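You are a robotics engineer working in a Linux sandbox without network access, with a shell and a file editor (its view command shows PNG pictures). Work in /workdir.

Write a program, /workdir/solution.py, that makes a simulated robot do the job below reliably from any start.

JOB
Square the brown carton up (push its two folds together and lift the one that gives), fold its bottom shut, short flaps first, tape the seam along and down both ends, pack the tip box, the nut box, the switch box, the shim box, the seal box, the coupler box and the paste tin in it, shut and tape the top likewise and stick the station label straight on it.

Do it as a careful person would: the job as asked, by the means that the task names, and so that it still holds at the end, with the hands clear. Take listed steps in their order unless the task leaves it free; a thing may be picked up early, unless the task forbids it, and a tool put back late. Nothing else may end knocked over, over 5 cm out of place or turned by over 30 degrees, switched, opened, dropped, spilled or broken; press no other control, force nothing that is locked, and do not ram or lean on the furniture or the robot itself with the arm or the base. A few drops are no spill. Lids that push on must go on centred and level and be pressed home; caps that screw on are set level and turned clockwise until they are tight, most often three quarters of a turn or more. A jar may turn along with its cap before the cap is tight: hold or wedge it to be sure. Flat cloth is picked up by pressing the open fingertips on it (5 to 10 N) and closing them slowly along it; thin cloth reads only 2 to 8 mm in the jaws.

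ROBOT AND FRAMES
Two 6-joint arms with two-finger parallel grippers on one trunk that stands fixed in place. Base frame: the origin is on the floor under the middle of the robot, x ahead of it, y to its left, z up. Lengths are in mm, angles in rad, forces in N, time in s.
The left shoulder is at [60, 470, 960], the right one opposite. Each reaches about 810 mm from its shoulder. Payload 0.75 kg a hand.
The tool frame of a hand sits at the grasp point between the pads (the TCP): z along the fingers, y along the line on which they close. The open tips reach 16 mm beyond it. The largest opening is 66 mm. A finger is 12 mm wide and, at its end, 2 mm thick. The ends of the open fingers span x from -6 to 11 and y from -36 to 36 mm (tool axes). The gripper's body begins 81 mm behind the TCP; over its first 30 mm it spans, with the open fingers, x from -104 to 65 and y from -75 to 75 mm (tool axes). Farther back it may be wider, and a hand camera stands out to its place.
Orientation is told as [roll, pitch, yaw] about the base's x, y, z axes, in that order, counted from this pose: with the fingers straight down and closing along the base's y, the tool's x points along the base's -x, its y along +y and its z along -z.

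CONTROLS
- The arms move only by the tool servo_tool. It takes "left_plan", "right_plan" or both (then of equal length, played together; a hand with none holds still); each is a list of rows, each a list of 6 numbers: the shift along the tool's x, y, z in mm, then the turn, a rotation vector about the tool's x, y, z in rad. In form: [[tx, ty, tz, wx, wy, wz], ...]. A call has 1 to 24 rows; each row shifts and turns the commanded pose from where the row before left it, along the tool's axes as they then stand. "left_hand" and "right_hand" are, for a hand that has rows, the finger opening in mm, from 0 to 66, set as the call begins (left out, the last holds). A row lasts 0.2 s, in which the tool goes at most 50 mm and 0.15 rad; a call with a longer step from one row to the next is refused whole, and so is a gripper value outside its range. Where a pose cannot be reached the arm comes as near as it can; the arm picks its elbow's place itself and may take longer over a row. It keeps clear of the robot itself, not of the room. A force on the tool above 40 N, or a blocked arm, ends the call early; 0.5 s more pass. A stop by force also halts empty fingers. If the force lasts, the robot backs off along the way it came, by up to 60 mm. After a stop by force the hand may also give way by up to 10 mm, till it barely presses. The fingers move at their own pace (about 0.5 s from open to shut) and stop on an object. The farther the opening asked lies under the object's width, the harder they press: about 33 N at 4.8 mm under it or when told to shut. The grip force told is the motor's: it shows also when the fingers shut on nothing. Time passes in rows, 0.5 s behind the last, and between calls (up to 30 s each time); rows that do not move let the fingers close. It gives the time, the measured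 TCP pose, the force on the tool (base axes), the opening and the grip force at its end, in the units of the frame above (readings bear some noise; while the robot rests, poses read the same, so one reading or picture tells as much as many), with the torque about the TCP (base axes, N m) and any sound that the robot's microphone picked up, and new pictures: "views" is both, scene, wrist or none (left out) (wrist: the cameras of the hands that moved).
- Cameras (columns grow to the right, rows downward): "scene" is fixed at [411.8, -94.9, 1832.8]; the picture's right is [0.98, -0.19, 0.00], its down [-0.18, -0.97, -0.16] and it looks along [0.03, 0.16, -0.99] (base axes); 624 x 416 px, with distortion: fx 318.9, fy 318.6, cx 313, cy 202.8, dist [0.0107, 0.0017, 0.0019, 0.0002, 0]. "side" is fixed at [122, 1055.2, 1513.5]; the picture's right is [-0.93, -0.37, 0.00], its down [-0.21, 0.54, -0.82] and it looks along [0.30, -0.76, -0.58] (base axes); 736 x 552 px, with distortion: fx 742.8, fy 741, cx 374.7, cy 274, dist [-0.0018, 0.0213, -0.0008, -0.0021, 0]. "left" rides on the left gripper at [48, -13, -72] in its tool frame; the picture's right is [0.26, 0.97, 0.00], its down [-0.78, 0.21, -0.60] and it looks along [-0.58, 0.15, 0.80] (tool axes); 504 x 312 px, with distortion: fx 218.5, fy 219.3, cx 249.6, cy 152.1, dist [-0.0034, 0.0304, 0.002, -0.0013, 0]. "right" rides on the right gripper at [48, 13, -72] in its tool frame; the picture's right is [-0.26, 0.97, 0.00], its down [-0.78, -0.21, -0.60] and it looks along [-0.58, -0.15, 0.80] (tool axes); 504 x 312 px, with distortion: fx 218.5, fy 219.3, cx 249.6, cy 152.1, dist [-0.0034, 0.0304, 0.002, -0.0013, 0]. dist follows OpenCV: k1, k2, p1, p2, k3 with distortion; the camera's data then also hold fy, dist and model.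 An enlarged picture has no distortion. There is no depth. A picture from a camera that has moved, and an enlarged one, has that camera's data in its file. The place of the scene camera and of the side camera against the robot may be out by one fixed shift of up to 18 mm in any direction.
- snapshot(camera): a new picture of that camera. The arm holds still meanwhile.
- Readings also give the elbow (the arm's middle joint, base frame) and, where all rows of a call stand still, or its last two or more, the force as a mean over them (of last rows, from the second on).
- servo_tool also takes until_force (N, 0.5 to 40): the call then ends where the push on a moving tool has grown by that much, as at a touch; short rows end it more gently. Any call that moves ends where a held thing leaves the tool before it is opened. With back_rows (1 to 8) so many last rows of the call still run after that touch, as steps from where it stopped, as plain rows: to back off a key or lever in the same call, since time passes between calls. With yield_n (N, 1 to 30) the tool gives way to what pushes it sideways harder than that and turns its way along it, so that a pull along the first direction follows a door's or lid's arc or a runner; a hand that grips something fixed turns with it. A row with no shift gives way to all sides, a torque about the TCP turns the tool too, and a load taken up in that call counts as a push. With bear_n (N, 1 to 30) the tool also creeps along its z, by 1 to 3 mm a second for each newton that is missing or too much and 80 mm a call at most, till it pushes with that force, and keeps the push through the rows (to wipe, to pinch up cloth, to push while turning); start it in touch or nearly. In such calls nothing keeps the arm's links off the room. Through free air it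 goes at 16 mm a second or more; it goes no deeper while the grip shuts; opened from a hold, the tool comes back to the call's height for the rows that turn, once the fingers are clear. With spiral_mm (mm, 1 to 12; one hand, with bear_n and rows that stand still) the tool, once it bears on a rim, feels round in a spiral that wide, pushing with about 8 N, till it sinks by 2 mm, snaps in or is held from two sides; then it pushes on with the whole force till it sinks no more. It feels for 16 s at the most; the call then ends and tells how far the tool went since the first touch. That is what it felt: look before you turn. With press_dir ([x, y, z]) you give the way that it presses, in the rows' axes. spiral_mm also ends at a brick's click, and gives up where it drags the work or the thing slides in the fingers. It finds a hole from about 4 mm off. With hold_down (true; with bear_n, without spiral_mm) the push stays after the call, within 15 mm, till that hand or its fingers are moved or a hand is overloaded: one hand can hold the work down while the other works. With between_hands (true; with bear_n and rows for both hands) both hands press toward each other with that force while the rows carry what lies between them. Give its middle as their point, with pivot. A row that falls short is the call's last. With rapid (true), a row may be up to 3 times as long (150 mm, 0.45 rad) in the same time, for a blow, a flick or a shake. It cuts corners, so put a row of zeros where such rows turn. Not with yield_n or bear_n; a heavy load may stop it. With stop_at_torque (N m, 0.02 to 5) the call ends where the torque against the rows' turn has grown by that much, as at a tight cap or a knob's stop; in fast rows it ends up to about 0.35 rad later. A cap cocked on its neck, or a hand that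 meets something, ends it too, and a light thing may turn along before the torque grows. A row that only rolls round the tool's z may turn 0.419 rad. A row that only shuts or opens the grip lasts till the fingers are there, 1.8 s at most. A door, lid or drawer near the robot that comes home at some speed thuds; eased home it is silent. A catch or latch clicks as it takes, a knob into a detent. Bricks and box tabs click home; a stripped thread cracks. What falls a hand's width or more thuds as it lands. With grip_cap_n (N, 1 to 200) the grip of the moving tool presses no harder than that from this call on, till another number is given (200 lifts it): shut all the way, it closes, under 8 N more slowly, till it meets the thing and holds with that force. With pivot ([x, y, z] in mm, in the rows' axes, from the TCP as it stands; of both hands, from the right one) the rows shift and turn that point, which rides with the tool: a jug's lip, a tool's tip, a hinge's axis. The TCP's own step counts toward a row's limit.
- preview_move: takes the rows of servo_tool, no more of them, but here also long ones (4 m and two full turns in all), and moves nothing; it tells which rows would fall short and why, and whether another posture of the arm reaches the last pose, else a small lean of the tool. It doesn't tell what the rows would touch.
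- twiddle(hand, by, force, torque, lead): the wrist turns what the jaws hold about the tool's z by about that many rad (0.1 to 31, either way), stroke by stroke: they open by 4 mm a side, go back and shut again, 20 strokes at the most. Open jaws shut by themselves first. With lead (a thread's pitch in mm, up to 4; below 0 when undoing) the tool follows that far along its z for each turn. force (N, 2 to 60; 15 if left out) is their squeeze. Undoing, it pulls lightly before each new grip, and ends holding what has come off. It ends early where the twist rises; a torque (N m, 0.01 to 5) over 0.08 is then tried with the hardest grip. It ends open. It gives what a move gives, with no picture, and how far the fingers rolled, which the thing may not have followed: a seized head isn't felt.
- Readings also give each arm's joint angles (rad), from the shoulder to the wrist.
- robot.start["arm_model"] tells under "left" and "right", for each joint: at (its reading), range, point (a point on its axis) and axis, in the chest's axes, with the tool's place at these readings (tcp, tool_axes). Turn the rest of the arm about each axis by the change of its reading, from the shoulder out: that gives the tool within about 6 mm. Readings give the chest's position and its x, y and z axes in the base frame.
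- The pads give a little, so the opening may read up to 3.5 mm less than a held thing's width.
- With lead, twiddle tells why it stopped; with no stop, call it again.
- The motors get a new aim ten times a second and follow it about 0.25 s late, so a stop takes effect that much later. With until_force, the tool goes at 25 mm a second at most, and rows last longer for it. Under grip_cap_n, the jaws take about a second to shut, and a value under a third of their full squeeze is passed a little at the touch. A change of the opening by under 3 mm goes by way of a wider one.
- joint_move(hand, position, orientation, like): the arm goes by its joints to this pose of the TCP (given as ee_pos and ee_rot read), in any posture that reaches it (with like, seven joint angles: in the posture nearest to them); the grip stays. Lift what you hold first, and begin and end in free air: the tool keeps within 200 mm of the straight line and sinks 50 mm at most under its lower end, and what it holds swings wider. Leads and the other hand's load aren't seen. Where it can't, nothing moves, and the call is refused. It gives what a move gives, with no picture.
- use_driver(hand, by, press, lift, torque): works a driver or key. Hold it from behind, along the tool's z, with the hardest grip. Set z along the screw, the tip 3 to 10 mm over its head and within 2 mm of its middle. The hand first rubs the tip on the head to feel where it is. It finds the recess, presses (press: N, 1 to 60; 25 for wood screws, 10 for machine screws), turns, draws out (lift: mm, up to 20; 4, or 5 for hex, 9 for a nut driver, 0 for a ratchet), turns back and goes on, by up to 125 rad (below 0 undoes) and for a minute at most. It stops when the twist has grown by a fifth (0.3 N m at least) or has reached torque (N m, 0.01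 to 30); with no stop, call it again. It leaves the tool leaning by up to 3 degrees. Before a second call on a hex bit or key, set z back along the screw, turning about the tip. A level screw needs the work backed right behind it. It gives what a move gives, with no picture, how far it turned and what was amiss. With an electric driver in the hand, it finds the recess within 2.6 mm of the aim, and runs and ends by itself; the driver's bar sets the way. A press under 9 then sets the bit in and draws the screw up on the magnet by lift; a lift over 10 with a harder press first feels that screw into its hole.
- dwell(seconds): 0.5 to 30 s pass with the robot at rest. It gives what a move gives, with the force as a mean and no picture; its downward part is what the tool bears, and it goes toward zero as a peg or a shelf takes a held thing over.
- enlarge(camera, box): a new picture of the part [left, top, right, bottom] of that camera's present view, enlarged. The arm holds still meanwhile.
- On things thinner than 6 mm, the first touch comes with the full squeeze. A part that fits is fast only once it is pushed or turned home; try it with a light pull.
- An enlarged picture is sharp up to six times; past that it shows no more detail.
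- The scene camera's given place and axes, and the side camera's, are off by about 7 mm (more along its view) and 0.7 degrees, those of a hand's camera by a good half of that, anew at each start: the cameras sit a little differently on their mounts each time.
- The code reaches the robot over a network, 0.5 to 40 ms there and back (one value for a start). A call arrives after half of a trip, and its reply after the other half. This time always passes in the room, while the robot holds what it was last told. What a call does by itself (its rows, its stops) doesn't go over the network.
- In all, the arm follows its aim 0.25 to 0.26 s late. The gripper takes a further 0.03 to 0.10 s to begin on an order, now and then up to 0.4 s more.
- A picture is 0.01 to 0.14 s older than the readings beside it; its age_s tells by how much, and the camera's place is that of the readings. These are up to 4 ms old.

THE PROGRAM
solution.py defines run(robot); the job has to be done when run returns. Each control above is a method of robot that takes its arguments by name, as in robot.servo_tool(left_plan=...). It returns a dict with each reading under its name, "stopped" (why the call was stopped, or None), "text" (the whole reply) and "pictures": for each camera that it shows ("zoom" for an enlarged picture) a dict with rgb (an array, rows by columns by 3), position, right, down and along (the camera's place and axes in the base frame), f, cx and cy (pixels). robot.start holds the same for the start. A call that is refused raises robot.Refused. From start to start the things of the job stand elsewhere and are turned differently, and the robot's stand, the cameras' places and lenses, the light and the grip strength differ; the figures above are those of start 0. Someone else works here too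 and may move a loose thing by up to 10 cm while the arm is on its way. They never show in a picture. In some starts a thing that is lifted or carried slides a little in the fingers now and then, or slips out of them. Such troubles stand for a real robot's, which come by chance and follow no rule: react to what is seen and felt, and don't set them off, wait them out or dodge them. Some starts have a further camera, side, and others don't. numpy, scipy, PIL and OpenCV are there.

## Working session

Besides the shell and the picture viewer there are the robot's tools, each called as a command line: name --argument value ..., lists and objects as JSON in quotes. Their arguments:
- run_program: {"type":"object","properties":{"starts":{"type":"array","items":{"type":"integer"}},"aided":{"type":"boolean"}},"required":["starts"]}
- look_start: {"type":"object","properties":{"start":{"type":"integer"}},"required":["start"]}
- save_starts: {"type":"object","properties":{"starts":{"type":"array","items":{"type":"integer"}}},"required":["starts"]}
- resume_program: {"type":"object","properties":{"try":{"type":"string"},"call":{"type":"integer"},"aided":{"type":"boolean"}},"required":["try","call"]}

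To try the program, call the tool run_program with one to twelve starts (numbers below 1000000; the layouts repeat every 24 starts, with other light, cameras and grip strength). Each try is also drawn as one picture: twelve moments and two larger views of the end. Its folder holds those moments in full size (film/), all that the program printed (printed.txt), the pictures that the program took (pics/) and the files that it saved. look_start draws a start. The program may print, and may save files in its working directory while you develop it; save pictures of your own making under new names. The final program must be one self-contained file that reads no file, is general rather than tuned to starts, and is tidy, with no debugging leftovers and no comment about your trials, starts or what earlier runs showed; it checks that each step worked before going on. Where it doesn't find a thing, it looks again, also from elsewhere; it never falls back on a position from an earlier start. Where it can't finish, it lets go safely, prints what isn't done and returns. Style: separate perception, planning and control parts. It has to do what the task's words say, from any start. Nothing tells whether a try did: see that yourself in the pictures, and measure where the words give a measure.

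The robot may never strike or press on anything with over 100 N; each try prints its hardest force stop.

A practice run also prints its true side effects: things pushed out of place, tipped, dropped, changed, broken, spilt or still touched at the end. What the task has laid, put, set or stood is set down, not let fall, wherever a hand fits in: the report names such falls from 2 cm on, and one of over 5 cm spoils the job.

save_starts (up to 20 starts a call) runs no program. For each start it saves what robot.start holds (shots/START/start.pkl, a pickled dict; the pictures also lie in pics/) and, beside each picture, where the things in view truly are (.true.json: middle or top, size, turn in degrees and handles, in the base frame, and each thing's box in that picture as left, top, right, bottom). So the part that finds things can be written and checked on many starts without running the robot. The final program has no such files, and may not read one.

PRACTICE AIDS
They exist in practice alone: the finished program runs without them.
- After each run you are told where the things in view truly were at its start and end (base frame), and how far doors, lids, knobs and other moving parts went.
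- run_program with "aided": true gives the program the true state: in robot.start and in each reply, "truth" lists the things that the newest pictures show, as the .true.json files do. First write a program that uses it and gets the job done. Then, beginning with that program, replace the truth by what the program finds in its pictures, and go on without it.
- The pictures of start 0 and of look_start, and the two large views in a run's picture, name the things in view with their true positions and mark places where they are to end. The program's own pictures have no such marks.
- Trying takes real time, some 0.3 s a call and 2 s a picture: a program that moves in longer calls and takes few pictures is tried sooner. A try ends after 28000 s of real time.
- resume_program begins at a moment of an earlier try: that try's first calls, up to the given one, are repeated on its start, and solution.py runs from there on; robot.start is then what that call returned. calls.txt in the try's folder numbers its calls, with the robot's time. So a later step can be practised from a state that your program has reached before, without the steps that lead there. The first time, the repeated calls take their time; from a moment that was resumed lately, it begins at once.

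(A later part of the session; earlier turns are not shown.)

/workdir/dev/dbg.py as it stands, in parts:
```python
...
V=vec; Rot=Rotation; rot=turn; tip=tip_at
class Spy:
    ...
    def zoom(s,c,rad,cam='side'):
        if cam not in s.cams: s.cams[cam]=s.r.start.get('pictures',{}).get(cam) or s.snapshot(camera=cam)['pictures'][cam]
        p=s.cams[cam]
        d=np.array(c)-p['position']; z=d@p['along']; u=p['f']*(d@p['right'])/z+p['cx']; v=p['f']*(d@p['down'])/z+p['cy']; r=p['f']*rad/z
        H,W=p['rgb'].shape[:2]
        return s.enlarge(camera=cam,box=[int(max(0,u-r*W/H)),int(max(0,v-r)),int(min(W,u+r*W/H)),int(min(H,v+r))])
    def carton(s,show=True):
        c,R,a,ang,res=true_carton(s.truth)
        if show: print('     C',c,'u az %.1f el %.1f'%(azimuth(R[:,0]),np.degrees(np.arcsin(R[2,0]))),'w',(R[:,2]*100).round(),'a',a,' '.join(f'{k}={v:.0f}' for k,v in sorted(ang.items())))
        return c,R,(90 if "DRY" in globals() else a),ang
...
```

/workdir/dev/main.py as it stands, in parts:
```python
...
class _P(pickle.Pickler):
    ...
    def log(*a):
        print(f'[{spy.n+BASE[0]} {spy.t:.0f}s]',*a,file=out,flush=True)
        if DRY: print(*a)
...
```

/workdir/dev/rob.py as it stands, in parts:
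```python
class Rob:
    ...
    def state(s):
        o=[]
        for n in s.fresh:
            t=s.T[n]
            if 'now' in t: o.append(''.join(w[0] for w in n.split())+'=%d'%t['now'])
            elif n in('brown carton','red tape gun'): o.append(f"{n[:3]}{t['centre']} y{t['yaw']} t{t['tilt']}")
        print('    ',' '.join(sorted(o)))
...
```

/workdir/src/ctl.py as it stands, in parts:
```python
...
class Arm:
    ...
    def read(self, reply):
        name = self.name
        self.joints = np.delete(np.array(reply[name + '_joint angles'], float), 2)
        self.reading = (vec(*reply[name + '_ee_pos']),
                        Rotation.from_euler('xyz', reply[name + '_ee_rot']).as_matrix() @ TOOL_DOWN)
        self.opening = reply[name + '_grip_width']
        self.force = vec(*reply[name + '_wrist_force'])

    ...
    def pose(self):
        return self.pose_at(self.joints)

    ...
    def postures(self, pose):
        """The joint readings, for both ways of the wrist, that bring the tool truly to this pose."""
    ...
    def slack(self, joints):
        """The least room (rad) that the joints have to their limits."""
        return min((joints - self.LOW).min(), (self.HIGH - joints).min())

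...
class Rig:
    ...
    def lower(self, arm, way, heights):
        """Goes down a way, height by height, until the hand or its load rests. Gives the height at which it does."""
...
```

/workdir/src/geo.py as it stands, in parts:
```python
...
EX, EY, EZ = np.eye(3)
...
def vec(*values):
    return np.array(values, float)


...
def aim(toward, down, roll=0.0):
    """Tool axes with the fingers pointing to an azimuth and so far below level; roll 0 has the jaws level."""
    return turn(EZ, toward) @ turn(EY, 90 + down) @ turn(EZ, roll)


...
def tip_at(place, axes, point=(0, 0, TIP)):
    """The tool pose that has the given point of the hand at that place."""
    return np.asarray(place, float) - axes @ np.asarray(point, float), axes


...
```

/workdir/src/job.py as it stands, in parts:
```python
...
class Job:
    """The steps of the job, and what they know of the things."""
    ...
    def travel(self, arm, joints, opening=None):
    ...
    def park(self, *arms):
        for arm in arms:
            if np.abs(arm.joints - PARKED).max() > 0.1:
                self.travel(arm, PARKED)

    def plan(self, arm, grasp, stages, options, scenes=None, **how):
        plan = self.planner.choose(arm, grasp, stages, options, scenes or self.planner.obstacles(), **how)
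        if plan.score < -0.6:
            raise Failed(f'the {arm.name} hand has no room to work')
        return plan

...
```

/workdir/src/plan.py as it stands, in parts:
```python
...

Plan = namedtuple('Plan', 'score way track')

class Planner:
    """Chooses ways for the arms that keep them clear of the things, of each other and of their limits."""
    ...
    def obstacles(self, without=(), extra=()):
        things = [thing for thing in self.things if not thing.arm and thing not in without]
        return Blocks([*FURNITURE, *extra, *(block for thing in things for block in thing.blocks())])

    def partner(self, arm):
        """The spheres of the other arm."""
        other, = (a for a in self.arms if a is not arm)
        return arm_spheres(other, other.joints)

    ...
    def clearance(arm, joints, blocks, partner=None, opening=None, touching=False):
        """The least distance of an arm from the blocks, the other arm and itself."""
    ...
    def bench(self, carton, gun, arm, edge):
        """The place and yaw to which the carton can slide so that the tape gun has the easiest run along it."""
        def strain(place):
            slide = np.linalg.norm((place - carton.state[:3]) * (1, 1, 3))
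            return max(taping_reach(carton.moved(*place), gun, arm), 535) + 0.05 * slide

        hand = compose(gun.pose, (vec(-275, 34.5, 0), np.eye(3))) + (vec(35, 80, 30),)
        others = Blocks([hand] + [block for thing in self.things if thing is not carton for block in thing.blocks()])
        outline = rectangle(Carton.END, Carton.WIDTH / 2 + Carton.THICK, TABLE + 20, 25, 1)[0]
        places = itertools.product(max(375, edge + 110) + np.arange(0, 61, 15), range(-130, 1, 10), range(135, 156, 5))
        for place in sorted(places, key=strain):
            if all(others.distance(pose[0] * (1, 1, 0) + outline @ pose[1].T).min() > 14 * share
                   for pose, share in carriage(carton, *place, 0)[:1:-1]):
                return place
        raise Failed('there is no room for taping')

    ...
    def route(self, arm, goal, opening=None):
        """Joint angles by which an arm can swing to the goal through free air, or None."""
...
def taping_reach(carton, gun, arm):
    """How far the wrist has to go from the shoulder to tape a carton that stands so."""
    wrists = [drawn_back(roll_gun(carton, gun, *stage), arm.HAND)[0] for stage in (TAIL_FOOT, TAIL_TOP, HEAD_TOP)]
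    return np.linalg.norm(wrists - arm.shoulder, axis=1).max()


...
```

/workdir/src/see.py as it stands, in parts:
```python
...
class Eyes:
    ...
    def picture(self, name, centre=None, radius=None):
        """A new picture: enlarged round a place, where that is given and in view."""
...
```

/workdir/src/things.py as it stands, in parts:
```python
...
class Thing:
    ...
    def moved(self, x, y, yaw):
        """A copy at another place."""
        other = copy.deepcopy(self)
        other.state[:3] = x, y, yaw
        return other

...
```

```bash
cd /workdir && cat src/see.py; cat dev/main.py dev/h2.py; cat dryall; cat dry | head -120
```

```text
# ---------------------------------------------------------------------------
# Perception
# ---------------------------------------------------------------------------

# Hues against the table's grey: red minus blue, and green minus the mean of both, over their sum.
HUES = {'brown': (0.18, 0.0), 'orange': (0.33, -0.04), 'yellow': (0.3, 0.08), 'red': (0.33, -0.15),
        'blue': (-0.25, -0.04), 'green': (-0.01, 0.16), 'pale': (0.045, 0.0)}


class Camera:
    """A camera's place on its mount, and what is measured of its errors."""

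    def __init__(self, name, data, arm=None):
        self.name, self.arm, self.data = name, arm, data
        axes = Rotation.from_matrix(np.column_stack([data['right'], data['down'], data['along']])).as_matrix()
        self.mount = vec(*data['position']), axes
        if arm:
            self.mount = compose(inverse(arm.pose), self.mount)
        self.error = np.zeros(6)    # shift (mm) and turn (rad) in its own axes
        self.grey = None            # how it sees the table

    def pose(self, joints=None):
        pose = compose(self.mount, (self.error[:3], rot_exp(self.error[3:])))
        return compose(self.arm.pose_at(self.arm.joints if joints is None else joints), pose) if self.arm else pose


class Picture:
    """A picture, with where it was taken from and where the arms were."""

    def __init__(self, camera, data, arms=()):
        self.camera, self.rgb = camera, np.asarray(data['rgb'], np.float32)
        self.joints = camera.arm and camera.arm.joints
        self.focal, self.centre = vec(data['f'], data.get('fy', data['f'])), vec(data['cx'], data['cy'])
        self.distortion = data.get('dist', np.zeros(5))
        self.spheres = [arm_spheres(arm, arm.joints) for arm in arms]
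        self.layers = {}

    @property
    def eye(self):
        return self.camera.pose(self.joints)[0]

    def project(self, points):
        place, axes = self.camera.pose(self.joints)
        local = (points - place) @ axes
        x, y = np.moveaxis(local[..., :2] / np.maximum(local[..., 2:], 1), -1, 0).clip(-2, 2)
        k1, k2, p1, p2, _ = self.distortion
        r2 = x * x + y * y
        gain = 1 + k1 * r2 + k2 * r2 * r2 + 2 * p1 * y + 2 * p2 * x
        return np.stack([x * gain + p2 * r2, y * gain + p1 * r2], -1) * self.focal + self.centre

    def hidden(self, points, margin=4.0):
        """Which of the points an arm hides."""
        eye = self.eye
        rays, result = points - eye, np.zeros(len(points), bool)
        for centres, radii in self.spheres:
            depth = unit(rays) @ (centres - eye).T
            off = ((centres - eye) ** 2).sum(1) - depth ** 2
            result |= ((off < (radii + margin) ** 2) & (depth > 25 + radii)
                       & (depth < np.linalg.norm(rays, axis=1)[:, None] + radii)).any(1)
        return result

    def layer(self, colour):
        """How much of that colour each pixel has; it drops by about 1 across a clear edge."""
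        if self.camera.grey is None:
            self.camera.grey = table_grey([self])
        if colour not in self.layers:
            red, green, blue = np.moveaxis(cv2.GaussianBlur(self.rgb, (0, 0), 0.7) / self.camera.grey, -1, 0)
            if colour == 'white':
                layer = np.log(np.minimum(np.minimum(red, green), blue) + 0.1) / 0.35
            elif colour == 'dark':
                layer = -np.log(np.maximum(np.maximum(red, green), blue) + 0.1) / 0.35
            else:
                hue = (red - blue + 1j * (green - (red + blue) / 2)) / (red + green + blue + 0.15)
                hue /= complex(*HUES[colour])
                layer = (np.minimum(hue.real, 2.3 - hue.real).clip(0, 1)
                         - 2.5 * np.maximum(np.abs(hue.imag) - 0.015 / np.hypot(*HUES[colour]), 0)).clip(0, 1)
            self.layers[colour] = layer.astype(np.float32)
        return self.layers[colour]

    def sample(self, image, pixels):
        return map_coordinates(image, [pixels[..., 1], pixels[..., 0]], order=1, cval=np.nan)

    def colours(self, points):
        """The colours at those of the points that are in sight."""
        pixels = self.project(points[~self.hidden(points)])
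        colours = np.stack([self.sample(self.rgb[..., k], pixels) for k in range(3)], -1)
        return colours[~np.isnan(colours[:, 0])]


def level_grid(centre, half_x, half_y, step):
    x, y = np.meshgrid(*(np.arange(-half, half + step / 2, step) for half in (half_x, half_y)), indexing='ij')
    return centre + np.stack([x, y, 0 * x], -1)


def table_grey(pictures):
    """The colour of the table in these pictures."""
    spots = level_grid(vec(500, 0, TABLE), 170, 540, 15).reshape(-1, 3)
    colours = np.vstack([vec(150, 150, 150), *(picture.colours(spots) for picture in pictures)])
    return np.median(colours[(np.ptp(colours, axis=1) < 0.25 * colours.mean(1)) & (colours.mean(1) > 60)], axis=0)


Edges = namedtuple('Edges', 'parts points pixels across tried')


def find_edges(picture, blocks, marks, reach):
    """Looks across each mark, so many pixels to both sides, for the place where its colour ends."""
    places = blocks.world(marks.parts, marks.points)
    pixels = picture.project(places)
    along = picture.project(places + np.cross(unit(places - picture.eye), marks.normals)) - pixels
    across = unit(along[:, ::-1] * (1, -1) + 1e-9)
    width = int(2 * max(2.5, reach / 4))
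    offsets = np.arange(-2 * reach - width, 2 * reach + width + 1) / 2
    profile = picture.sample(picture.layer(marks.colour), pixels[:, None] + across[:, None] * offsets[:, None])
    kernel = np.sign(np.arange(width, -width - 1, -1)) / width
    drops = np.nan_to_num(np.lib.stride_tricks.sliding_window_view(profile, len(kernel), axis=1) @ kernel, nan=-1)
    offsets = offsets[width:-width]
    best = (drops - 0.15 * np.abs(offsets) / reach).argmax(1)
    peak = drops[np.arange(len(best)), best]
    weights = np.maximum(drops - 0.7 * peak[:, None], 0) * (np.abs(offsets - offsets[best, None]) <= width / 3)
    shift = (weights * offsets).sum(1) / (weights.sum(1) + 1e-9) - 0.25
    tried = ~picture.hidden(places) & (drops[:, len(offsets) // 2] != -1)
    found = tried & (peak > 0.3)
    return Edges(marks.parts[found], marks.points[found], (pixels + across * shift[:, None])[found], across[found],
                 tried.sum())


def adjust(thing, pictures, unknowns, reaches):
    """Fits the unknowns, pairs of an array and its spreads, so that the thing's marks meet the pictures' edges.

    Gives the share of the marks in sight that then lie on an edge, and their number.
    """
    starts = [values.copy() for values, _ in unknowns]
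    free = [np.flatnonzero(spreads) for _, spreads in unknowns]

    def misses(steps):
        for (values, spreads), start, index, part in zip(unknowns, starts, free,
                                                         np.split(steps, np.cumsum([len(i) for i in free]))):
            values[index] = start[index] + part * np.asarray(spreads)[index]
        blocks = Blocks(thing.blocks())
        return np.concatenate([((picture.project(blocks.world(e.parts, e.points)) - e.pixels) * e.across).sum(1)
                               for picture, e in edges])

    steps = np.zeros(sum(map(len, free)))
    for reach in reaches:
        edges = [(picture, find_edges(picture, Blocks(thing.blocks()), marks, reach))
                 for picture in pictures for marks in thing.marks(picture.eye)]
        miss, scale = misses(steps), max(1.0, reach / 4)
        slopes = np.array([misses(steps + probe) - miss for probe in np.eye(len(steps)) * 0.01]).T / 0.01
        change = np.zeros(len(steps))
        for soft in (3, 2, 1, 1, 1, 1):
            weights = 1 / (scale ** 2 + ((miss + slopes @ change) / soft) ** 2)
            change = -np.linalg.solve(slopes.T * weights @ slopes + np.eye(len(steps)),
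                                      slopes.T @ (weights * miss) + steps)
        steps += change
        miss = misses(steps)
    met = (np.abs(miss) < 2).sum()
    return met / max(1, sum(e.tried for _, e in edges)), met


def search(thing, picture, span, taken=()):
    """Moves a thing, by up to span along x and y, and turns it to where its marks fit the picture best."""
    eye, start, yaws, step, layouts = picture.eye, thing.state.copy(), thing.YAWS, thing.GRID, []
    for yaw in yaws:
        thing.state[2] = start[2] + yaw
        blocks = Blocks(thing.blocks())
        layouts.append([(marks.colour, blocks.world(*marks[:2]) + marks.normals * step * vec(-1.2, 1.2)[:, None, None])
                        for marks in thing.marks(eye)])
    centre = vec(*start[:2], layouts[0][0][1][..., 2].mean())
    layouts = [[(colour, np.rint((eye + (p - eye) * (centre[2] - eye[2]) / (p - eye)[..., 2:] - centre)[..., :2]
                                 / step).astype(int)) for colour, p in layout] for layout in layouts]
    pad, half = max(np.abs(cells).max() for layout in layouts for _, cells in layout), span // step
    pixels = picture.project(level_grid(centre, (half + pad) * step, (half + pad) * step, step))
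    views = {colour: picture.sample(picture.layer(colour), pixels) for colour, _ in layouts[0]}
    scores = np.zeros((len(yaws), 2 * half + 1, 2 * half + 1), np.float32)
    for score, layout in zip(scores, layouts):
        pairs = [(colour, pair + pad) for colour, cells in layout for pair in cells.swapaxes(0, 1)]
        pairs = pairs[::len(pairs) // 80 + 1]
        for colour, pair in pairs:
            inner, outer = (views[colour][i:i + score.shape[0], j:j + score.shape[1]] for i, j in pair)
            score += np.nan_to_num(inner - outer).clip(-0.3, 1) / len(pairs)
    places = level_grid(centre, half * step, half * step, step)[..., :2]
    scores -= 0.05 * (np.linalg.norm(places - start[:2], axis=2) / span + np.abs(yaws)[:, None, None] / yaws.max())
    for other in taken:
        scores[:, np.linalg.norm(places - other.state[:2], axis=2) < 35] = -1
    turned, i, j = np.unravel_index(scores.argmax(), scores.shape)
    thing.state[:3] = *places[i, j], start[2] + yaws[turned]


def table_edge(picture):
    """The x of the table's near edge."""
    grid = level_grid(vec(300, 0, TABLE), 130, 480, 2)[:, ::6]
    light = picture.sample(picture.layer('white'), picture.project(grid)).clip(-1.2, 0)
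    return grid[2 + np.nan_to_num(light[4:] - light[:-4]).mean(1).argmax(), 0, 0]


class Eyes:
    """Takes pictures and finds the things in them."""

    def __init__(self, rig):
        self.rig = rig
        self.cameras = {name: Camera(name, rig.robot.start['pictures'][name], rig.arms.get(name))
                        for name in ('scene', *HANDS)}

    def picture(self, name, centre=None, radius=None):
        """A new picture: enlarged round a place, where that is given and in view."""
        camera, robot = self.cameras[name], self.rig.robot
        if centre is not None:
            whole = Picture(camera, camera.data)
            size = whole.focal * radius / max((centre - whole.eye) @ camera.pose()[1][:, 2], 1)
            box = (whole.project(centre) + [-size, size]).clip(0, whole.rgb.shape[1::-1]).astype(int)
            if np.ptp(box, axis=0).min() > 30:
                data = robot.enlarge(camera=name, box=box.ravel().tolist())['pictures']['zoom']
                return Picture(camera, data, self.rig.arms.values())
        return Picture(camera, robot.snapshot(camera=name)['pictures'][name], self.rig.arms.values())

    def locate(self, thing, cameras=('scene',), span=110, taken=()):
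        """Looks for a thing round where it is thought to be, and updates its state if it is seen."""
        before = thing.state.copy()
        pictures = [self.picture(name, thing.middle, thing.VIEW + span - 110) for name in cameras]
        search(thing, pictures[0], span, taken)
        if np.linalg.norm(thing.state[:2] - before[:2]) > 50:
            pictures[0] = self.picture(cameras[0], thing.middle, thing.VIEW)
        share, count = adjust(thing, pictures, [(thing.state, thing.spreads)], thing.REACHES)
        if share > 0.6 and count >= 15:
            return True
        thing.state[:] = before
        return False

    def measure_hold(self, gun):
        """Measures, from the other hand, how the tape gun sits in the jaws. Tells whether it was seen there."""
        before, picture = gun.hold.copy(), self.picture('left', gun.blocks()[0][0], 130)
        picture.spheres = []
        share, count = adjust(gun, [picture], [(gun.hold, (8, 0, 4, 5))], (30, 20, 12, 6, 4, 3))
        if share > 0.3 and count >= 15:
            return True
        gun.hold[:] = before
        return False

    def calibrate(self, carton, pictures):
        """Measures the errors of the arms and the cameras from many pictures of the flat carton."""
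        errors = [(self.cameras['scene'].error, (6, 6, 10, 0.01, 0.01, 0.01))]
        for name, arm in self.rig.arms.items():
            camera = self.cameras[name]
            camera.grey = table_grey([picture for picture in pictures if picture.camera is camera])
            errors += [(arm.zero, np.radians([1.5, 0.8, 0.8, 3, 1.5, 3])), (arm.base, (3, 3, 3)),
                       (camera.error, (3, 3, 7, 0.007, 0.007, 0.007))]
        if adjust(carton, pictures, [(carton.state, (20, 20, 3)), *errors], (40, 30, 20, 12, 6, 3, 3))[0] > 0.7:
            return True
        for values, _ in errors:
            values[:] = 0
        return False


# ---- dev harness
import io,base64,zlib,time,traceback
class _P(pickle.Pickler):
    def persistent_id(s,o):
        if isinstance(o,Spy): return 'spy'
        if isinstance(o,(type,type(unit))) and globals().get(o.__name__) is o and not o.__module__.startswith(('scipy','numpy','collections')): return o.__name__
        if isinstance(o,np.ndarray) and o.size>100000: return o.shape
def dump(job):
    b=io.BytesIO(); _P(b).dump(job); return b.getvalue()
def undump(b,spy):
    u=pickle.Unpickler(io.BytesIO(b)); u.persistent_load=lambda k: spy if k=='spy' else np.zeros(k) if isinstance(k,tuple) else globals()[k]; return u.load()
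def true_state(thing,truth,T):
    if isinstance(thing,Carton):
        k=true_carton(truth)
        if not k: return None
        c,R,a,ang,_=k; names='flbr'; e='t'
        if R[:,2]@thing.pose[1][:,2]<0: R=R*V(1,-1,-1); a=180-a; names='blfr'; e='b'
        return V(*c[:2],thing.state[2]+wrap(azimuth(R[:,0])-thing.state[2]),a,np.degrees(np.arctan2(R[2,1],R[2,2])),*[ang.get(n+e,np.nan) for n in names])
    t=T.get(thing.name) or T.get('red '+thing.name)
    if not t: return None
    if isinstance(thing,Gun): return V(*(V(*t['centre'])-turn(EZ,t['yaw'])@V(-142.2,52.8,0))[:2],t['yaw'])
    return V(*t['centre'][:2],thing.state[2]+wrap(t['yaw']-thing.state[2],90)*(thing.name!='paste tin'))
def why(arm,p,grasp,stages,options,scenes,partner=None,opening=None,like=None):
    T=p.track; S=np.minimum(T-arm.LOW,arm.HIGH-T); D=np.abs(np.diff(T,axis=0)); pl=np.array([arm.pose_at(q)[0] for q in T]); R=[]
    for i,(st,B) in enumerate(zip(stages,scenes if isinstance(scenes,list) else itertools.repeat(scenes))):
        P=p.way(*st); q=arm.nearest(P,T[np.linalg.norm(pl-P[0],axis=1).argmin()]); c,r=arm_spheres(arm,q,opening); d=(B.distance(c)-r)[FINGERTIPS:-4]; k=Planner.clearance(arm,q,B,partner,opening,True)
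        R.append((round(k),i,f'sph{d.argmin()+FINGERTIPS}@{c[d.argmin()+FINGERTIPS].round()}' if d.min()<=k else 'self' if Planner.clearance(arm,q,B,None,opening,True)<=k else 'other'))
    return f'slack {S.min():.2f} q{S.argmin()%6+1}@{S.argmin()//6}/{len(T)} step {D.max():.2f} room {min(R)}'
def run(robot):
    spy=Spy(robot); DRY='DRY' in globals(); out=open('dev.txt','w'); t00=time.time()
    def log(*a):
        print(f'[{spy.n+BASE[0]} {spy.t:.0f}s]',*a,file=out,flush=True)
        if DRY: print(*a)
    _pr=print
    def pr(*a,**k):
        _pr(*a,**k)
        if 'file' not in k and not DRY: _pr(f'[{spy.n+BASE[0]}] PRINT',*a,file=out,flush=True)
    globals()['print']=pr; globals()['log']=spy.say=log; BASE=[0]; first=0
    _adj=adjust; last={}
    def adj(*a): last['q']=_adj(*a); last['a']=a; return last['q']
    globals()['adjust']=adj; _loc=Eyes.locate
    def loc(s,thing,*a,**k):
        if DRY: return robot.locate(thing)
        before=copy.deepcopy(thing); ok=_loc(s,thing,*a,**k); tr=true_state(thing,spy.truth,spy.T); L=last['a']
        log('see',thing.name,ok,'%.2f %d'%last['q'],thing.state,'ERR',None if tr is None else thing.state-tr)
        open(f'see{spy.n+BASE[0]:03d}.pkl','wb').write(dump((before,a,k,tr,[(p.camera,p.joints,p.spheres,p.call) for p in L[1]]))); return ok
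    _mh=Eyes.measure_hold
    def mh(s,gun):
        if DRY: return True
        h0=gun.hold.copy(); ok=_mh(s,gun); h=compose(inverse(true_gun(spy.T['red tape gun'],gun.arm.pose)),gun.arm.pose)
        log('hold',ok,'%.2f %d'%last['q'],gun.hold,'true',h[0]+h[1][:,2]*16,'%.1f'%np.degrees(np.arcsin(-h[1][2,2])),'roller err',compose(h,inverse(gun.grip))[0])
        open(f'hold{spy.n+BASE[0]:03d}.pkl','wb').write(dump((gun,h0,h,[(p.camera,p.joints,p.spheres,p.call) for p in last['a'][1]]))); return ok
    Eyes.measure_hold=mh
    Eyes.locate=loc; _pic=Eyes.picture
    def pic(s,*a): p=_pic(s,*a); p.call=DRY or dict(png=cv2.imencode('.png',p.rgb.astype('u1'))[1].tobytes(),f=p.focal[0],fy=p.focal[1],cx=p.centre[0],cy=p.centre[1],dist=p.distortion); return p
    Eyes.picture=pic; _ch=Planner.choose
    def ch(s,arm,*a,**k):
        t=time.process_time(); p=_ch(s,arm,*a,**k); log('plan',arm.name,'%.2f'%p.score,p.way and (p.way.func.__name__,p.way.keywords,p.track[0]),'%.1fs'%(time.process_time()-t),p.way and why(arm,p,*a,**k)); return p
    Planner.choose=ch; _go=Rig.move
    def mv(s,left=None,right=None,*a,**k):
        try: _go(s,left,right,*a,**k)
        finally:
            if not DRY and 'onmove' in globals(): onmove(job,spy,left,right)
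            if not DRY: log('  mv',*[f'{A.name[0]} {A.tip.round()} give {A.give.round()} F {A.force.round()} g{A.opening:.0f}' for A,p in((s.left,left),(s.right,right)) if p is not None],'C',np.round(true_state(job.carton,spy.truth,spy.T) if true_carton(spy.truth) else 0))
            if not DRY and s.right.held is job.gun and right is not None and true_carton(spy.truth) and any('gun' in t['name'] for t in spy.truth):
                G=true_gun(spy.T['red tape gun'],s.right.pose); h=compose(inverse(G),s.right.pose); log('     ',gunrep(G,*true_carton(spy.truth)[:2]),'hold',h[0]+h[1][:,2]*16,'%.1f'%np.degrees(np.arcsin(-h[1][2,2])),'Fw %.1f'%waist(s.right))
    Rig.move=mv; _sw=Rig.swing
    def sw(s,arm,q,*a):
        q0=arm.joints; ok=_sw(s,arm,q,*a)
        if a or not ok: log('  swing',arm.name,q0.round(2).tolist(),q.round(2).tolist(),a,ok)
        return ok
    Rig.swing=sw; _ca=Job.carry
    def ca(s,*a,**k): log('carry',np.round(a),k); return _ca(s,*a,**k)
    Job.carry=ca
    if STATES:
        f=spy.snapshot(camera='scene')['pictures']['scene']['position']; key=min(STATES,key=lambda k:np.abs(V(*k)-f).sum())
        first,BASE[0],b=STATES[key]; job=undump(zlib.decompress(base64.b64decode(b)),spy); job.rig.note(spy.start)
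        for A in (job.left,job.right): A.__dict__={**Arm(A.name).__dict__,**A.__dict__}
        job.planner.__dict__={**Planner([]).__dict__,**job.planner.__dict__}
        job.gun.__dict__={**Gun().__dict__,**job.gun.__dict__}
        if not hasattr(job,'feeder'):
            old=job.label; job.feeder=Feeder(); job.feeder.state[:]=old.state; T=job.planner.things; T[T.index(old)]=job.feeder; job.label=job.hidden=job.gun_place=None
            job.carton.state=np.delete(job.carton.state,5); job.carton.state[4]=round(job.carton.state[4]/90)*90
            for t in T+job.goods: t.__dict__.setdefault('arm',None)
            if job.gun not in T: T.insert(1,job.gun); job.gun.arm=None; job.gun_place=copy.deepcopy(job.gun); job.right.take(job.gun)
            job.left.steady=first in(6,7,21,22)
            if job.carton.flaps.min()>80: job.carton.flaps[:]=90
        if 'upgrade' in globals(): upgrade(job)
    else: job=Job(spy)
    if DRY: robot.attach(job,globals())
    try:
        for i,(name,step) in list(enumerate(job.steps()))[first:LAST]:
            if 'experiment' in globals() and STATES: experiment(job,spy); break
            log('STEP',i,name); job.attempt(name,step) if RETRY else step()
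            if not DRY:
                if 'after' in globals(): after(name,job,spy)
                spy.dwell(seconds=0.5); pickle.dump((tuple(map(float,job.eyes.cameras['scene'].mount[0])),i+1,spy.n+BASE[0],dump(job)),open(f'state{i+1}.pkl','wb'))
                if i==0: [log('cal',a.name,np.degrees(a.zero),a.base,job.eyes.cameras[a.name].error*V(1,1,1,57,57,57),job.edge) for a in (job.left,job.right)]
        print('OK t=%.0f real=%.0f'%(spy.t,time.time()-t00))
    except Exception as e:
        log(traceback.format_exc()); print('FAIL',i,name,repr(e)[:150],'line',[f'{f.name}:{f.lineno}' for f in traceback.extract_tb(e.__traceback__)][1:4],'call',spy.n+BASE[0])
    if not DRY:
        for cam in ('side','scene'):
            try: spy.zoom(job.carton.pose[0],260,cam)
            except Exception: pass
        spy.save()
def after(name,job,spy):
    if 'gun back' in name or 'shim' in name or 'label' in name:
        for cam in ('scene','side'):
            try: cv2.imwrite(f'v{spy.n+0:03d}_{cam}.jpg',spy.zoom(job.carton.pose[0]+EZ*40,170,cam)['pictures']['zoom']['rgb'][...,::-1])
            except Exception: pass
#!/bin/bash
printf '%s\n' ${@:-0 1 2 3 4 5 6 7 8 9 10 11 13} | OMP_NUM_THREADS=1 OPENBLAS_NUM_THREADS=1 xargs -P2 -I{} sh -c './dry {} 2>&1 | cut -c1-700' | sort -n
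#!/usr/bin/env python3
# kinematic dry run of solution.py with perfect perception: dry start [v]
import sys,pickle,json,numpy as np,os,io,builtins
G={'DRY':True,'__name__':'sol'}; exec(compile(open('solution.py').read(),'solution.py','exec'),G); globals().update({k:G[k] for k in('Arm','Rotation','TOOL_DOWN','rot_exp')})
arg=sys.argv[1]; LAY=pickle.load(open('tmp/layouts.pkl','rb'))[min(int(arg),12)]
st=pickle.load(open(f'shots/{arg}/start.pkl','rb')); os.chdir('tmp')
class Fake:
    class Refused(Exception): pass
    def __init__(s):
        s.start=st; s.A={h:Arm(h) for h in('left','right')}; s.t=0; s.seen=set()
        for a in s.A.values(): a.read(st)
    def attach(s,job,G):
        s.job=job; G['Eyes'].calibrate=lambda *a:True; G['table_edge']=lambda p:LAY['edge']
        if os.path.exists('../dev/drypatch.py'): exec(open('../dev/drypatch.py').read(),G)
    def locate(s,t):
        if t.name not in s.seen: t.state[:3]=LAY[t.name][:3]; s.seen.add(t.name)
        return True
    def rep(s):
        r=dict(st,text='',stopped=None,t=s.t,heard='rip')
        for h,a in s.A.items():
            p,R=a.chain(a.joints)[2:4]; r.update({h+'_joint angles':np.insert(a.joints,2,0),h+'_ee_pos':p,h+'_ee_rot':Rotation.from_matrix(R@TOOL_DOWN).as_euler('xyz'),h+'_grip_width':a.opening})
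        return r
    def joint_move(s,hand,like,**k): q=np.delete(like,2); s.t+=1+np.abs(q-s.A[hand].joints).max(); s.A[hand].joints=q; return s.rep()
    def servo_tool(s,**k):
        for h,a in s.A.items():
            a.opening=k.get(h+'_hand',a.opening); p,R=a.chain(a.joints)[2:4]
            for row in k.get(h+'_plan',[]):
                p,R=p+R@row[:3],R@rot_exp(row[3:]); q=a.nearest((p,R),a.joints)
                if q is None or a.slack(q)<-0.06: raise Exception(f'limit {h} {p} {q}')
                if np.abs(q-a.joints).max()>0.6: print('FAST JOINT',h,p,q-a.joints)
                a.joints=q; n=len(k[h+'_plan'])
        s.t+=0.5+0.2*n; return s.rep()
    def dwell(s,**k): return s.rep()
    def snapshot(s,**k): return s.rep()
    def enlarge(s,**k): return dict(text='',pictures={'zoom':st['pictures'][k['camera']]})
ST=[0]; f=Fake(); G['print']=lambda *a,**k:(None if 'file' in k else print(*a) if len(sys.argv)>2 or a[0][:2] in('OK','FA') else (float(a[2])<0.4 and print(ST[0],a[1][0]+a[2],a[3] and a[3][0],end='; ')) if a[0]=='plan' else ST.__setitem__(0,a[1]) if a[0]=='STEP' else None); print(arg,end=': '); G['run'](f)
```

```bash
cd /workdir && sed -i 's/range(-130, 1, 10), range(135, 156, 5))/range(-130, -39, 10), range(135, 156, 5))/' src/plan.py && python3 - <<'E'
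s=open('dry').read()
s=s.replace("import sys,pickle,json,numpy as np,os,io,builtins","import sys,pickle,json,numpy as np,os,io,builtins,warnings\nwarnings.simplefilter('ignore')")
s=s.replace("(float(a[2])<0.4 and print","(float(a[2])<0.4 and not (a[3] and a[3][0] in('stop_fold','fork_fold','pinch_label','lay_label')) and (a[3] or ST[0] not in(1,24)) and print")
s=s.replace("a[0][:2] in('OK','FA') else","a[0][:2] in('OK','FA') else print(*a,end='; ') if a[0] in('pair',) or a[0]=='carry' and ST[0] in(4,19) else")
open('dry','w').write(s)
s=open('dev/main.py').read()
s=s.replace("    Job.carry=ca\n","""    Job.carry=ca; _lp=Job.label_plans
    def lp(s): r=_lp(s); log('pair','%.2f %.2f'%(r[0].score,r[1].score),list(r[1].way.keywords.values())); return r
    Job.label_plans=lp
""")
open('dev/main.py','w').write(s)
E
./mk && time ./dryall
```

```text
0: carry [440. -70. 145.] {'force': 5}; carry [440. -50. 150.] {'force': 10}; 19 r0.39 touch_wall; pair 0.98 0.94 [20, 90, 180, 1, 42]; OK t=820 real=14
1: carry [390 -60 150] {'force': 5}; carry [375 -40 150] {'force': 10}; 19 l0.19 touch_wall; 20 l0.21 pinch_far; pair 0.99 0.67 [-35, -90, 0, 1, 42]; OK t=840 real=17
2: carry [375 -60 150] {'force': 5}; carry [375 -40 150] {'force': 10}; 19 l0.19 touch_wall; 20 l0.21 pinch_far; pair 0.97 0.97 [0, 90, 180, 1, 35]; OK t=839 real=19
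3: carry [440. -60. 145.] {'force': 5}; carry [440. -50. 150.] {'force': 10}; 19 r0.39 touch_wall; pair 0.98 0.90 [-20, 90, 0, 1, 42]; OK t=816 real=16
4: carry [442. -50. 145.] {'force': 5}; carry [442. -50. 150.] {'force': 10}; 19 r0.39 touch_wall; pair 0.80 0.97 [0, 90, 180, 1, 35]; OK t=810 real=17
5: carry [375 -50 155] {'force': 5}; carry [375 -40 150] {'force': 10}; 19 l0.19 touch_wall; 20 l0.21 pinch_far; pair 0.90 0.41 [-50, 90, 0, 1, 42]; OK t=839 real=18
6: carry [375 -60 155] {'force': 5}; carry [375 -40 150] {'force': 10}; 19 l0.19 touch_wall; 20 l0.21 pinch_far; pair 0.27 0.41 [-50, 90, 0, 1, 42]; OK t=833 real=22
7: carry [390 -60 150] {'force': 5}; carry [375 -40 150] {'force': 10}; 19 l0.19 touch_wall; 20 l0.21 pinch_far; pair 0.66 0.67 [-35, -90, 0, 1, 42]; OK t=816 real=15
8: carry [390 -60 150] {'force': 5}; carry [375 -40 150] {'force': 10}; 19 l0.19 touch_wall; 20 l0.21 pinch_far; pair 0.99 0.97 [0, 90, 180, 1, 35]; OK t=820 real=18
9: carry [375 -60 155] {'force': 5}; carry [375 -40 150] {'force': 10}; 19 l0.19 touch_wall; 20 l0.21 pinch_far; pair 0.97 0.94 [20, 90, 180, 1, 42]; OK t=831 real=19
10: carry [390 -60 150] {'force': 5}; 13 l-0.19 pick_good; carry [375 -40 150] {'force': 10}; 19 l0.19 touch_wall; 20 l0.21 pinch_far; pair 0.48 0.67 [-35, -90, 0, 1, 42]; OK t=839 real=23
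11: carry [440. -70. 145.] {'force': 5}; carry [440. -50. 150.] {'force': 10}; 19 r0.33 touch_wall; pair 0.91 0.96 [0, 90, 180, 1, 35]; OK t=817 real=15
13: carry [390 -60 150] {'force': 5}; carry [375 -40 150] {'force': 10}; 19 l0.19 touch_wall; 20 l0.21 pinch_far; pair 0.78 0.90 [-20, 90, 0, 1, 42]; OK t=834 real=24
real	2m12.163s
user	4m0.257s
sys	0m1.027s
```

```bash
cd /workdir && python3 - <<'E'
s=open('src/plan.py').read()
s=s.replace("""            slide = np.linalg.norm((place - carton.state[:3]) * (1, 1, 3))
            return max(taping_reach(carton.moved(*place), gun, arm), 535) + 0.05 * slide
""","""            return max(taping_reach(carton.moved(*place), gun, arm), 535) + np.linalg.norm((place - BENCH) / (5, 5, 2))
""")
s=s.replace("""Plan = namedtuple(""","""BENCH = vec(395, -60, 150)      # the carton's place and yaw at which both arms get at its flaps best

Plan = namedtuple(""")
open('src/plan.py','w').write(s)
E
./mk && ./dryall 1 2 5 6 4 11; ./mk retry h2.py last=9 runs/050_start5:7; cat dev/e28.py
```

```text
FAST JOINT left [302.4  76.  828.3] [ 0.1  0.  -0.1 -0.8 -0.1  0.9]
pair 0.27 0.41 [-50, 90, 0, 1, 42]; OK t=829 real=19
pair 0.90 0.41 [-50, 90, 0, 1, 42]; OK t=836 real=17
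pair 0.97 0.97 [0, 90, 180, 1, 35]; OK t=838 real=17
1: carry [390 -60 150] {'force': 5}; carry [390 -60 150] {'force': 10}; 19 l0.19 touch_wall; pair 0.99 0.67 [-35, -90, 0, 1, 42]; OK t=836 real=20
2: carry [375 -60 150] {'force': 5}; carry [390 -50 155] {'force': 10}; 19 l0.07 touch_wall; 19 r0.36 touch_wall; FAST JOINT left [304.6  88.4 829.2] [ 0.1  0.  -0.   0.9 -0.1 -0.7]
4: carry [442. -50. 145.] {'force': 5}; carry [442. -50. 150.] {'force': 10}; 19 r0.39 touch_wall; pair 0.80 0.97 [0, 90, 180, 1, 35]; OK t=810 real=17
5: carry [375 -50 155] {'force': 5}; carry [390 -40 150] {'force': 10}; 19 l0.13 touch_wall; FAST JOINT left [314.7 128.4 829.1] [ 0.1  0.  -0.   0.6 -0.  -0.5]
6: carry [375 -60 155] {'force': 5}; carry [390 -50 150] {'force': 10}; 19 l0.13 touch_wall; FAST JOINT left [308.4 101.1 829. ] [ 0.   0.  -0.  -0.6 -0.1  0.6]
11: carry [440. -70. 145.] {'force': 5}; carry [440. -60. 150.] {'force': 10}; 19 r0.33 touch_wall; pair 0.91 0.96 [0, 90, 180, 1, 35]; OK t=816 real=18
runs/050_start5 call 213
def experiment(job,spy):
    rig,left,right,carton=job.rig,job.left,job.right,job.carton
    ahead,end,top=carton.pose[1][:,0],Carton.END+Gun.ROLLER,Gun.ROLLER
    felt=np.zeros(3)
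    def roll(*stages,speed=40,**how):
        rig.go(right,[shifted(roll_gun(carton,job.gun,*s),felt) for s in stages],speed=speed,**how)
    def feel(d):
        felt[:]+=d*(right.give@d)
    rig.bear(left,22)
    job.eyes.measure_hold(job.gun)
    roll((-end-3,-45,12)); rig.heard=''
    for t in range(12,-5,-2):
        roll((-end+1,-45,t),push=4.5*ahead,wait=2)
        if rig.heard: break
    roll((-end+1,-45,-2))
    for z in range(-40,1,5): roll((-end+1,z,-2),wait=5)
    roll((-end,top+8,10),push=NO_PUSH)
    roll((-113,top+8,12),(-113,top,12))
    roll((-113,top-1,12),push=-8*EZ,wait=2); feel(EZ)
    roll((-113,top-1,12),wait=2)
    roll((10,top)); feel(EZ)
    rig.go(left,[left.target,drawn_back(left.target,60)],push=NO_PUSH)
    hold=job.approach(left,52,functools.partial(hold_far,carton),[(35,),(0,)],dict(toward=(115,100,130),pitch=(50,40)))
    rig.go(left,hold(0),speed=60); rig.bear(left,22)
    roll((70,top,26)); feel(EZ)
    roll((115,top,44))
    roll((end-5,top+2,52),push=NO_PUSH)
    roll((end,4,58))
    rig.heard=''
    for t in range(58,40,-3):
        roll((end-1,2,t),push=-5*ahead,wait=3)
        if rig.heard: break
    for z in range(2,-60,-6): roll((end-1,z,58),wait=5)
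    roll((end+15,-60,56),push=NO_PUSH)
    for x in (40,65): roll((end+x,-60,35),wait=2)
    roll((end+90,-45,20),(end+70,35,10),speed=90)
    rig.go(left,[hold(0),drawn_back(hold(40),60)],push=NO_PUSH)
    job.park(left)
    roll((-165,35,20),TAPING[0],speed=120)
    c=carton.pose[0]+ahead*120+EZ*20
    for az,dn in ((-50,50),(-70,60),(-30,70),(-70,80)):
        P=tip_at(c,aim(az,dn,180),(-70,12,170))
        q=max(left.postures(P),key=left.slack,default=None)
        if q is not None and left.slack(q)>0 and job.planner.route(left,q):
            job.travel(left,q); cv2.imwrite(f'v3{dn}_left.jpg',job.eyes.picture('left',c,100).rgb.astype('u1')[...,::-1]); break
```

```bash
cd /workdir && cat > dev/h3.py <<'E'
def wallpic(job,spy,arm,sg):
    carton=job.carton; ahead=carton.pose[1][:,0]; c=carton.pose[0]+ahead*123*sg+EZ*(5 if carton.lower.min()>45 else 20); az=carton.state[2]+(180 if sg>0 else 0)
    for daz,dn,ro in itertools.product((0,-25,25,-45,45),(30,45,60),(180,90,-90,0)):
        P=tip_at(c,aim(az+daz,dn,ro),(-70,-12*arm.sign,170))
        q=max(arm.postures(P),key=arm.slack,default=None)
        if q is not None and arm.slack(q)>0 and Planner.clearance(arm,q,job.planner.obstacles(),job.planner.partner(arm))>25 and (P[0]+P[1]@V(48,0,-72)-c)@ahead*sg>80 and job.planner.route(arm,q):
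            job.travel(arm,q); cv2.imwrite(f'v{spy.n:03d}_{arm.name}.jpg',job.eyes.picture(arm.name,c,90).rgb.astype('u1')[...,::-1]); job.park(arm); break
def after(name,job,spy):
    if 'gun back' in name or 'shim' in name or 'label' in name:
        for cam in ('scene','side'):
            try: cv2.imwrite(f'v{spy.n+0:03d}_{cam}.jpg',spy.zoom(job.carton.pose[0]+EZ*40,170,cam)['pictures']['zoom']['rgb'][...,::-1])
            except Exception: pass
    if 'gun back' in name:
        job.park(job.right); wallpic(job,spy,job.left,1); wallpic(job,spy,job.right,-1)
E
./mk retry h3.py last=9 runs/050_start5:7
```

```text
runs/050_start5 call 213
```

resume_program --try "050_start5" --call 213 --aided true

```text
start 5: the program ran to its end; ended at 483 s after 90 calls; force stops 0; side effects: spares back bottom is still touched; spares gun is still touched; picture: runs/056_start5/film.png
truly, at the start (base frame, mm): brown carton middle [354.0, 113.0, 742.0], turned -69.0 degrees; tip box middle [288.0, 299.0, 756.0], turned -112.0 degrees; brown carton inside top [312.0, 97.0, 828.0], turned -69.0 degrees; nut box middle [286.0, 424.0, 758.0], turned -112.0 degrees; switch box middle [375.0, 306.0, 754.0], turned -68.0 degrees; shim box middle [398.0, 400.0, 751.0], turned -88.0 degrees; seal box middle [469.0, 326.0, 755.0], turned -81.0 degrees; coupler box middle [493.0, 426.0, 755.0], turned -119.0 degrees; paste tin middle [551.0, 311.0, 757.0], turned -91.0 degrees; station label middle [328.0, -451.0, 815.0], turned -120.0 degrees; brown carton back bottom flap middle [327.0, -79.0, 752.0], turned to 0.0 degrees (shut 90.0, open 0.0); brown carton front bottom flap middle [266.0, 79.0, 742.0], turned to 0.0 degrees (shut 90.0, open 0.0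); brown carton left bottom flap middle [257.0, 113.0, 749.0], turned to 0.0 degrees (shut 90.0, open 0.0); brown carton back wall middle [414.0, -46.0, 752.0], turned to 178.0 degrees (shut 90.0, open 0.0); brown carton left wall middle [341.0, 146.0, 749.0], turned to 2.0 degrees (shut 90.0, open 0.0); brown carton back top flap middle [502.0, -12.0, 752.0], turned to 0.0 degrees (shut 90.0, open 0.0)
truly, at the end (base frame, mm): brown carton middle [257.0, -99.0, 876.0], turned -53.0 degrees; tip box middle [288.0, 299.0, 756.0], turned -112.0 degrees; brown carton inside top [328.0, -46.0, 919.0], turned -53.0 degrees; nut box middle [286.0, 424.0, 758.0], turned -112.0 degrees; switch box middle [375.0, 306.0, 754.0], turned -68.0 degrees; shim box middle [398.0, 400.0, 751.0], turned -88.0 degrees; seal box middle [469.0, 326.0, 755.0], turned -81.0 degrees; coupler box middle [493.0, 426.0, 755.0], turned -119.0 degrees; paste tin middle [551.0, 311.0, 757.0], turned -91.0 degrees; station label middle [328.0, -451.0, 815.0], turned -120.0 degrees; brown carton back bottom flap middle [367.0, -26.0, 924.0], turned to 90.3 degrees (shut 90.0, open 0.0); brown carton back wall middle [400.0, 0.0, 872.0], turned to 92.3 degrees (shut 90.0, open 0.0); brown carton left bottom flap middle [281.0, 13.0, 921.0], turned to 90.0 degrees (shut 90.0, open 0.0); brown carton front bottom flap middle [293.0, -72.0, 927.0], turned to 89.3 degrees (shut 90.0, open 0.0); red tape gun middle [382.0, -173.0, 1038.0], turned -83.0 degrees; brown carton right bottom flap middle [378.0, -111.0, 921.0], turned to 90.0 degrees (shut 90.0, open 0.0)
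truly, parts that move: brown carton back bottom flap turns from 90 (shut) to 0 (open) degrees: 0 at the start, 0 to 90.3 on the way, 90.3 at the end; brown carton front bottom flap turns from 90 (shut) to 0 (open) degrees: 0 at the start, 0 to 90.3 on the way, 89.3 at the end; brown carton left bottom flap turns from 90 (shut) to 0 (open) degrees: 0 at the start, 0 to 90.1 on the way, 90 at the end; brown carton back wall turns from 90 (shut) to 0 (open) degrees: 178 at the start, 92.2 to 178 on the way, 92.3 at the end; brown carton left wall turns from 90 (shut) to 0 (open) degrees: 2 at the start, 2 to 87.8 on the way, 87.8 at the end; brown carton back top flap turns from 90 (shut) to 0 (open) degrees: 0 at the start, 0 to 0 on the way, 0 at the end; brown carton right bottom flap turns from 90 (shut) to 0 (open) degrees: 90 at the start, 90 to 90 on the way, 90 at the end; brown carton right wall turns from 90 (shut) to 0 (open) degrees: 87.8 at the start, 87.8 to 87.8 on the way, 87.8 at the end
While taping the bottom: the strip has a gap ['riprip', 'snap, rip, rip', 'riprip, rip', 'snap']
While taping the bottom: the tape does not take hold
While taping the bottom: the tape does not take hold
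While taping the bottom: the tape does not take hold
While taping the bottom: the tape does not take hold
FAIL 7 taping the bottom Failed('taping the bottom') line ['attempt:1365'] call 299
```

```bash
cd /workdir && cat tl; ./tl 056_start5 | head -75
```

```text
#!/usr/bin/env python3
# tl run : tape log
import sys,re
h='';g='';on=True
for l in open(f'runs/{sys.argv[1]}/dev.txt'):
    if 'STEP' in l: on='taping' in l
    if 'heard' in l: h=re.search(r"heard: ([^']*)",l)[1]
    if ' mv r' in l: g=re.sub(r'[ .]+',' ',re.search(r'give \[(.*?)\]',l)[1]).replace('-0','0')
    m=re.match(r'\[(\d+) .*roller \[(.*?)\] tilt (\S+).*skew (?P<s>\S+).*Fw (\S+)',l)
    if m and on: print(m[1],*[round(float(x)) for x in m[2].split()],'t'+m[3],'s'+m['s'],'F'+m[5],'g('+g.strip()+')',h.upper(),end=' | '); h=''
print()
215 -156 -15 -45 t6 s-1.3 F0.5 g(-2 -1 -4)  | 217 -133 0 -44 t6 s0.4 F0.3 g(2 2 -1)  | 218 -132 6 -47 t6 s-2.8 F7.9 g(5 -7 -4) RIP | 219 -134 22 -9 t17 s-12.2 F7.5 g(-2 1 -5) RIP | 220 -134 19 -9 t14 s1.6 F1.1 g(0 0 -3)  | 221 -111 18 12 t11 s1.1 F0.1 g(0 0 0)  | 222 -115 20 10 t12 s0.8 F0.7 g(3 -1 3)  | 223 -118 22 8 t12 s1.6 F1.9 g(5 -7 -3)  | 224 -116 25 8 t17 s1.4 F6.5 g(33 -25 -1)  | 225 6 14 11 t0 s0.5 F1.9 g(4 -2 4) SNAP, RIP, RIP | 233 65 11 11 t11 s0.8 F1.8 g(4 -1 1) RIP | 234 110 11 11 t12 s0.4 F2.4 g(6 -2 0) RIP, RIP | 235 145 10 12 t43 s1.4 F0.9 g(-3 2 -3)  | 236 139 13 -10 t48 s1.3 F0.9 g(-4 -1 -6)  | 237 142 18 -18 t46 s15.0 F-8.3 g(-3 -1 -12)  | 238 141 18 -57 t46 s15.8 F-8.4 g(-3 -2 -8) SNAP | 239 153 14 -69 t42 s7.5 F0.9 g(1 -2 -4)  | 240 221 16 30 t6 s2.0 F-0.2 g(-2 3 2)  | 242 -147 23 -52 t4 s2.5 F-0.1 g(-1 0 -4)  | 243 -147 23 -52 t3 s2.5 F-0.1 g(-1 0 -4)  | 244 -141 52 2 t4 s3.8 F-0.4 g(1 2 1)  | 245 -135 85 53 t4 s2.1 F-0.4 g(1 2 1)  | 247 -152 18 -50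 t4 s0.2 F0.3 g(3 1 -2)  | 249 -132 22 -53 t6 s0.2 F1.0 g(1 -2 -3)  | 250 -133 29 -54 t9 s-9.6 F6.1 g(-3 4 -5)  | 251 -133 33 -12 t17 s-9.7 F6.7 g(-6 5 -4)  | 252 -134 25 -16 t14 s0.1 F0.2 g(-3 3 -4)  | 253 -120 28 8 t12 s1.1 F0.7 g(6 -4 2)  | 254 -130 35 1 t14 s-0.2 F1.7 g(9 -10 -1)  | 255 -130 36 -2 t14 s-0.1 F2.7 g(9 -13 -3)  | 256 -131 47 -16 t19 s-2.7 F6.4 g(33 -31 -16)  | 257 -141 49 -11 t26 s-21.1 F8.3 g(49 -36 -9)  | 258 -142 50 -10 t26 s-21.7 F8.3 g(46 -35 -10)  | 260 -155 43 -68 t5 s-2.7 F-0.4 g(-1 -1 -4)  | 261 -156 46 -67 t5 s-4.3 F-0.4 g(-1 -2 -5)  | 263 -132 43 -66 t5 s-3.5 F0.9 g(1 -1 -3)  | 264 -132 43 -67 t8 s-9.7 F5.1 g(-6 6 -4)  | 265 -134 47 -24 t15 s-9.8 F6.2 g(-7 8 -3)  | 266 -135 45 -28 t14 s-0.3 F0.2 g(-4 3 -3)  | 267 -130 51 -10 t13 s-0.9 F1.4 g(9 -8 -2)  | 268 -132 53 -18 t14 s-0.6 F1.4 g(6 -11 -7)  | 269 -131 57 -28 t14 s-0.7 F2.5 g(5 -13 -10)  | 270 -131 56 -34 t18 s-1.8 F7.8 g(34 -29 -9)  | 271 -145 58 -26 t24 s-22.8 F9.0 g(43 -38 -13)  | 272 -145 57 -26 t24 s-23.0 F8.8 g(43 -36 -12)  | 274 -150 75 -70 t4 s-2.4 F-0.1 g(0 1 -3)  | 275 -149 75 -71 t3 s-2.7 F-0.1 g(-1 1 -3)  | 277 -130 76 -68 t4 s-1.6 F1.8 g(3 -4 -1)  | 278 -130 78 -66 t7 s-10.2 F4.6 g(-4 7 -1)  | 279 -134 81 -26 t15 s-12.1 F6.1 g(-5 9 -1)  | 280 -144 81 -28 t16 s-3.3 F0.7 g(-2 4 -2)  | 281 -130 84 -11 t13 s-3.0 F1.9 g(8 -8 -1)  | 282 -131 89 -18 t13 s-3.9 F1.9 g(6 -9 -5)  | 283 -131 90 -25 t13 s-3.1 F2.7 g(5 -11 -6)  | 284 -134 93 -26 t19 s-5.5 F6.9 g(27 -28 -6)  | 285 -143 91 -19 t26 s-21.7 F6.5 g(30 -29 -8)  | 286 -142 92 -20 t26 s-20.5 F6.5 g(30 -28 -10)  | 288 -182 62 -71 t7 s-12.7 F-0.1 g(-1 0 -4)  | 289 -182 62 -71 t7 s-12.4 F-0.1 g(-1 1 -4)  | 291 -159 66 -68 t7 s-13.9 F0.8 g(0 1 -1)  | 292 -135 71 -67 t6 s-19.6 F2.4 g(-19 19 0)  | 293 -139 72 -28 t14 s-19.9 F3.2 g(-20 21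 0)  | 294 -185 63 -26 t20 s-13.7 F0.8 g(0 3 0)  | 295 -161 69 -11 t17 s-13.7 F-0.2 g(0 3 -3)  | 296 -162 73 -16 t18 s-14.8 F0.1 g(-2 0 -6)  | 297 -162 75 -23 t18 s-12.8 F0.7 g(-5 -1 -7)  | 298 -139 83 -31 t18 s-16.3 F4.3 g(14 -17 -8)  | 299 -144 92 -27 t25 s-22.0 F7.2 g(33 -33 -10)  | 
```

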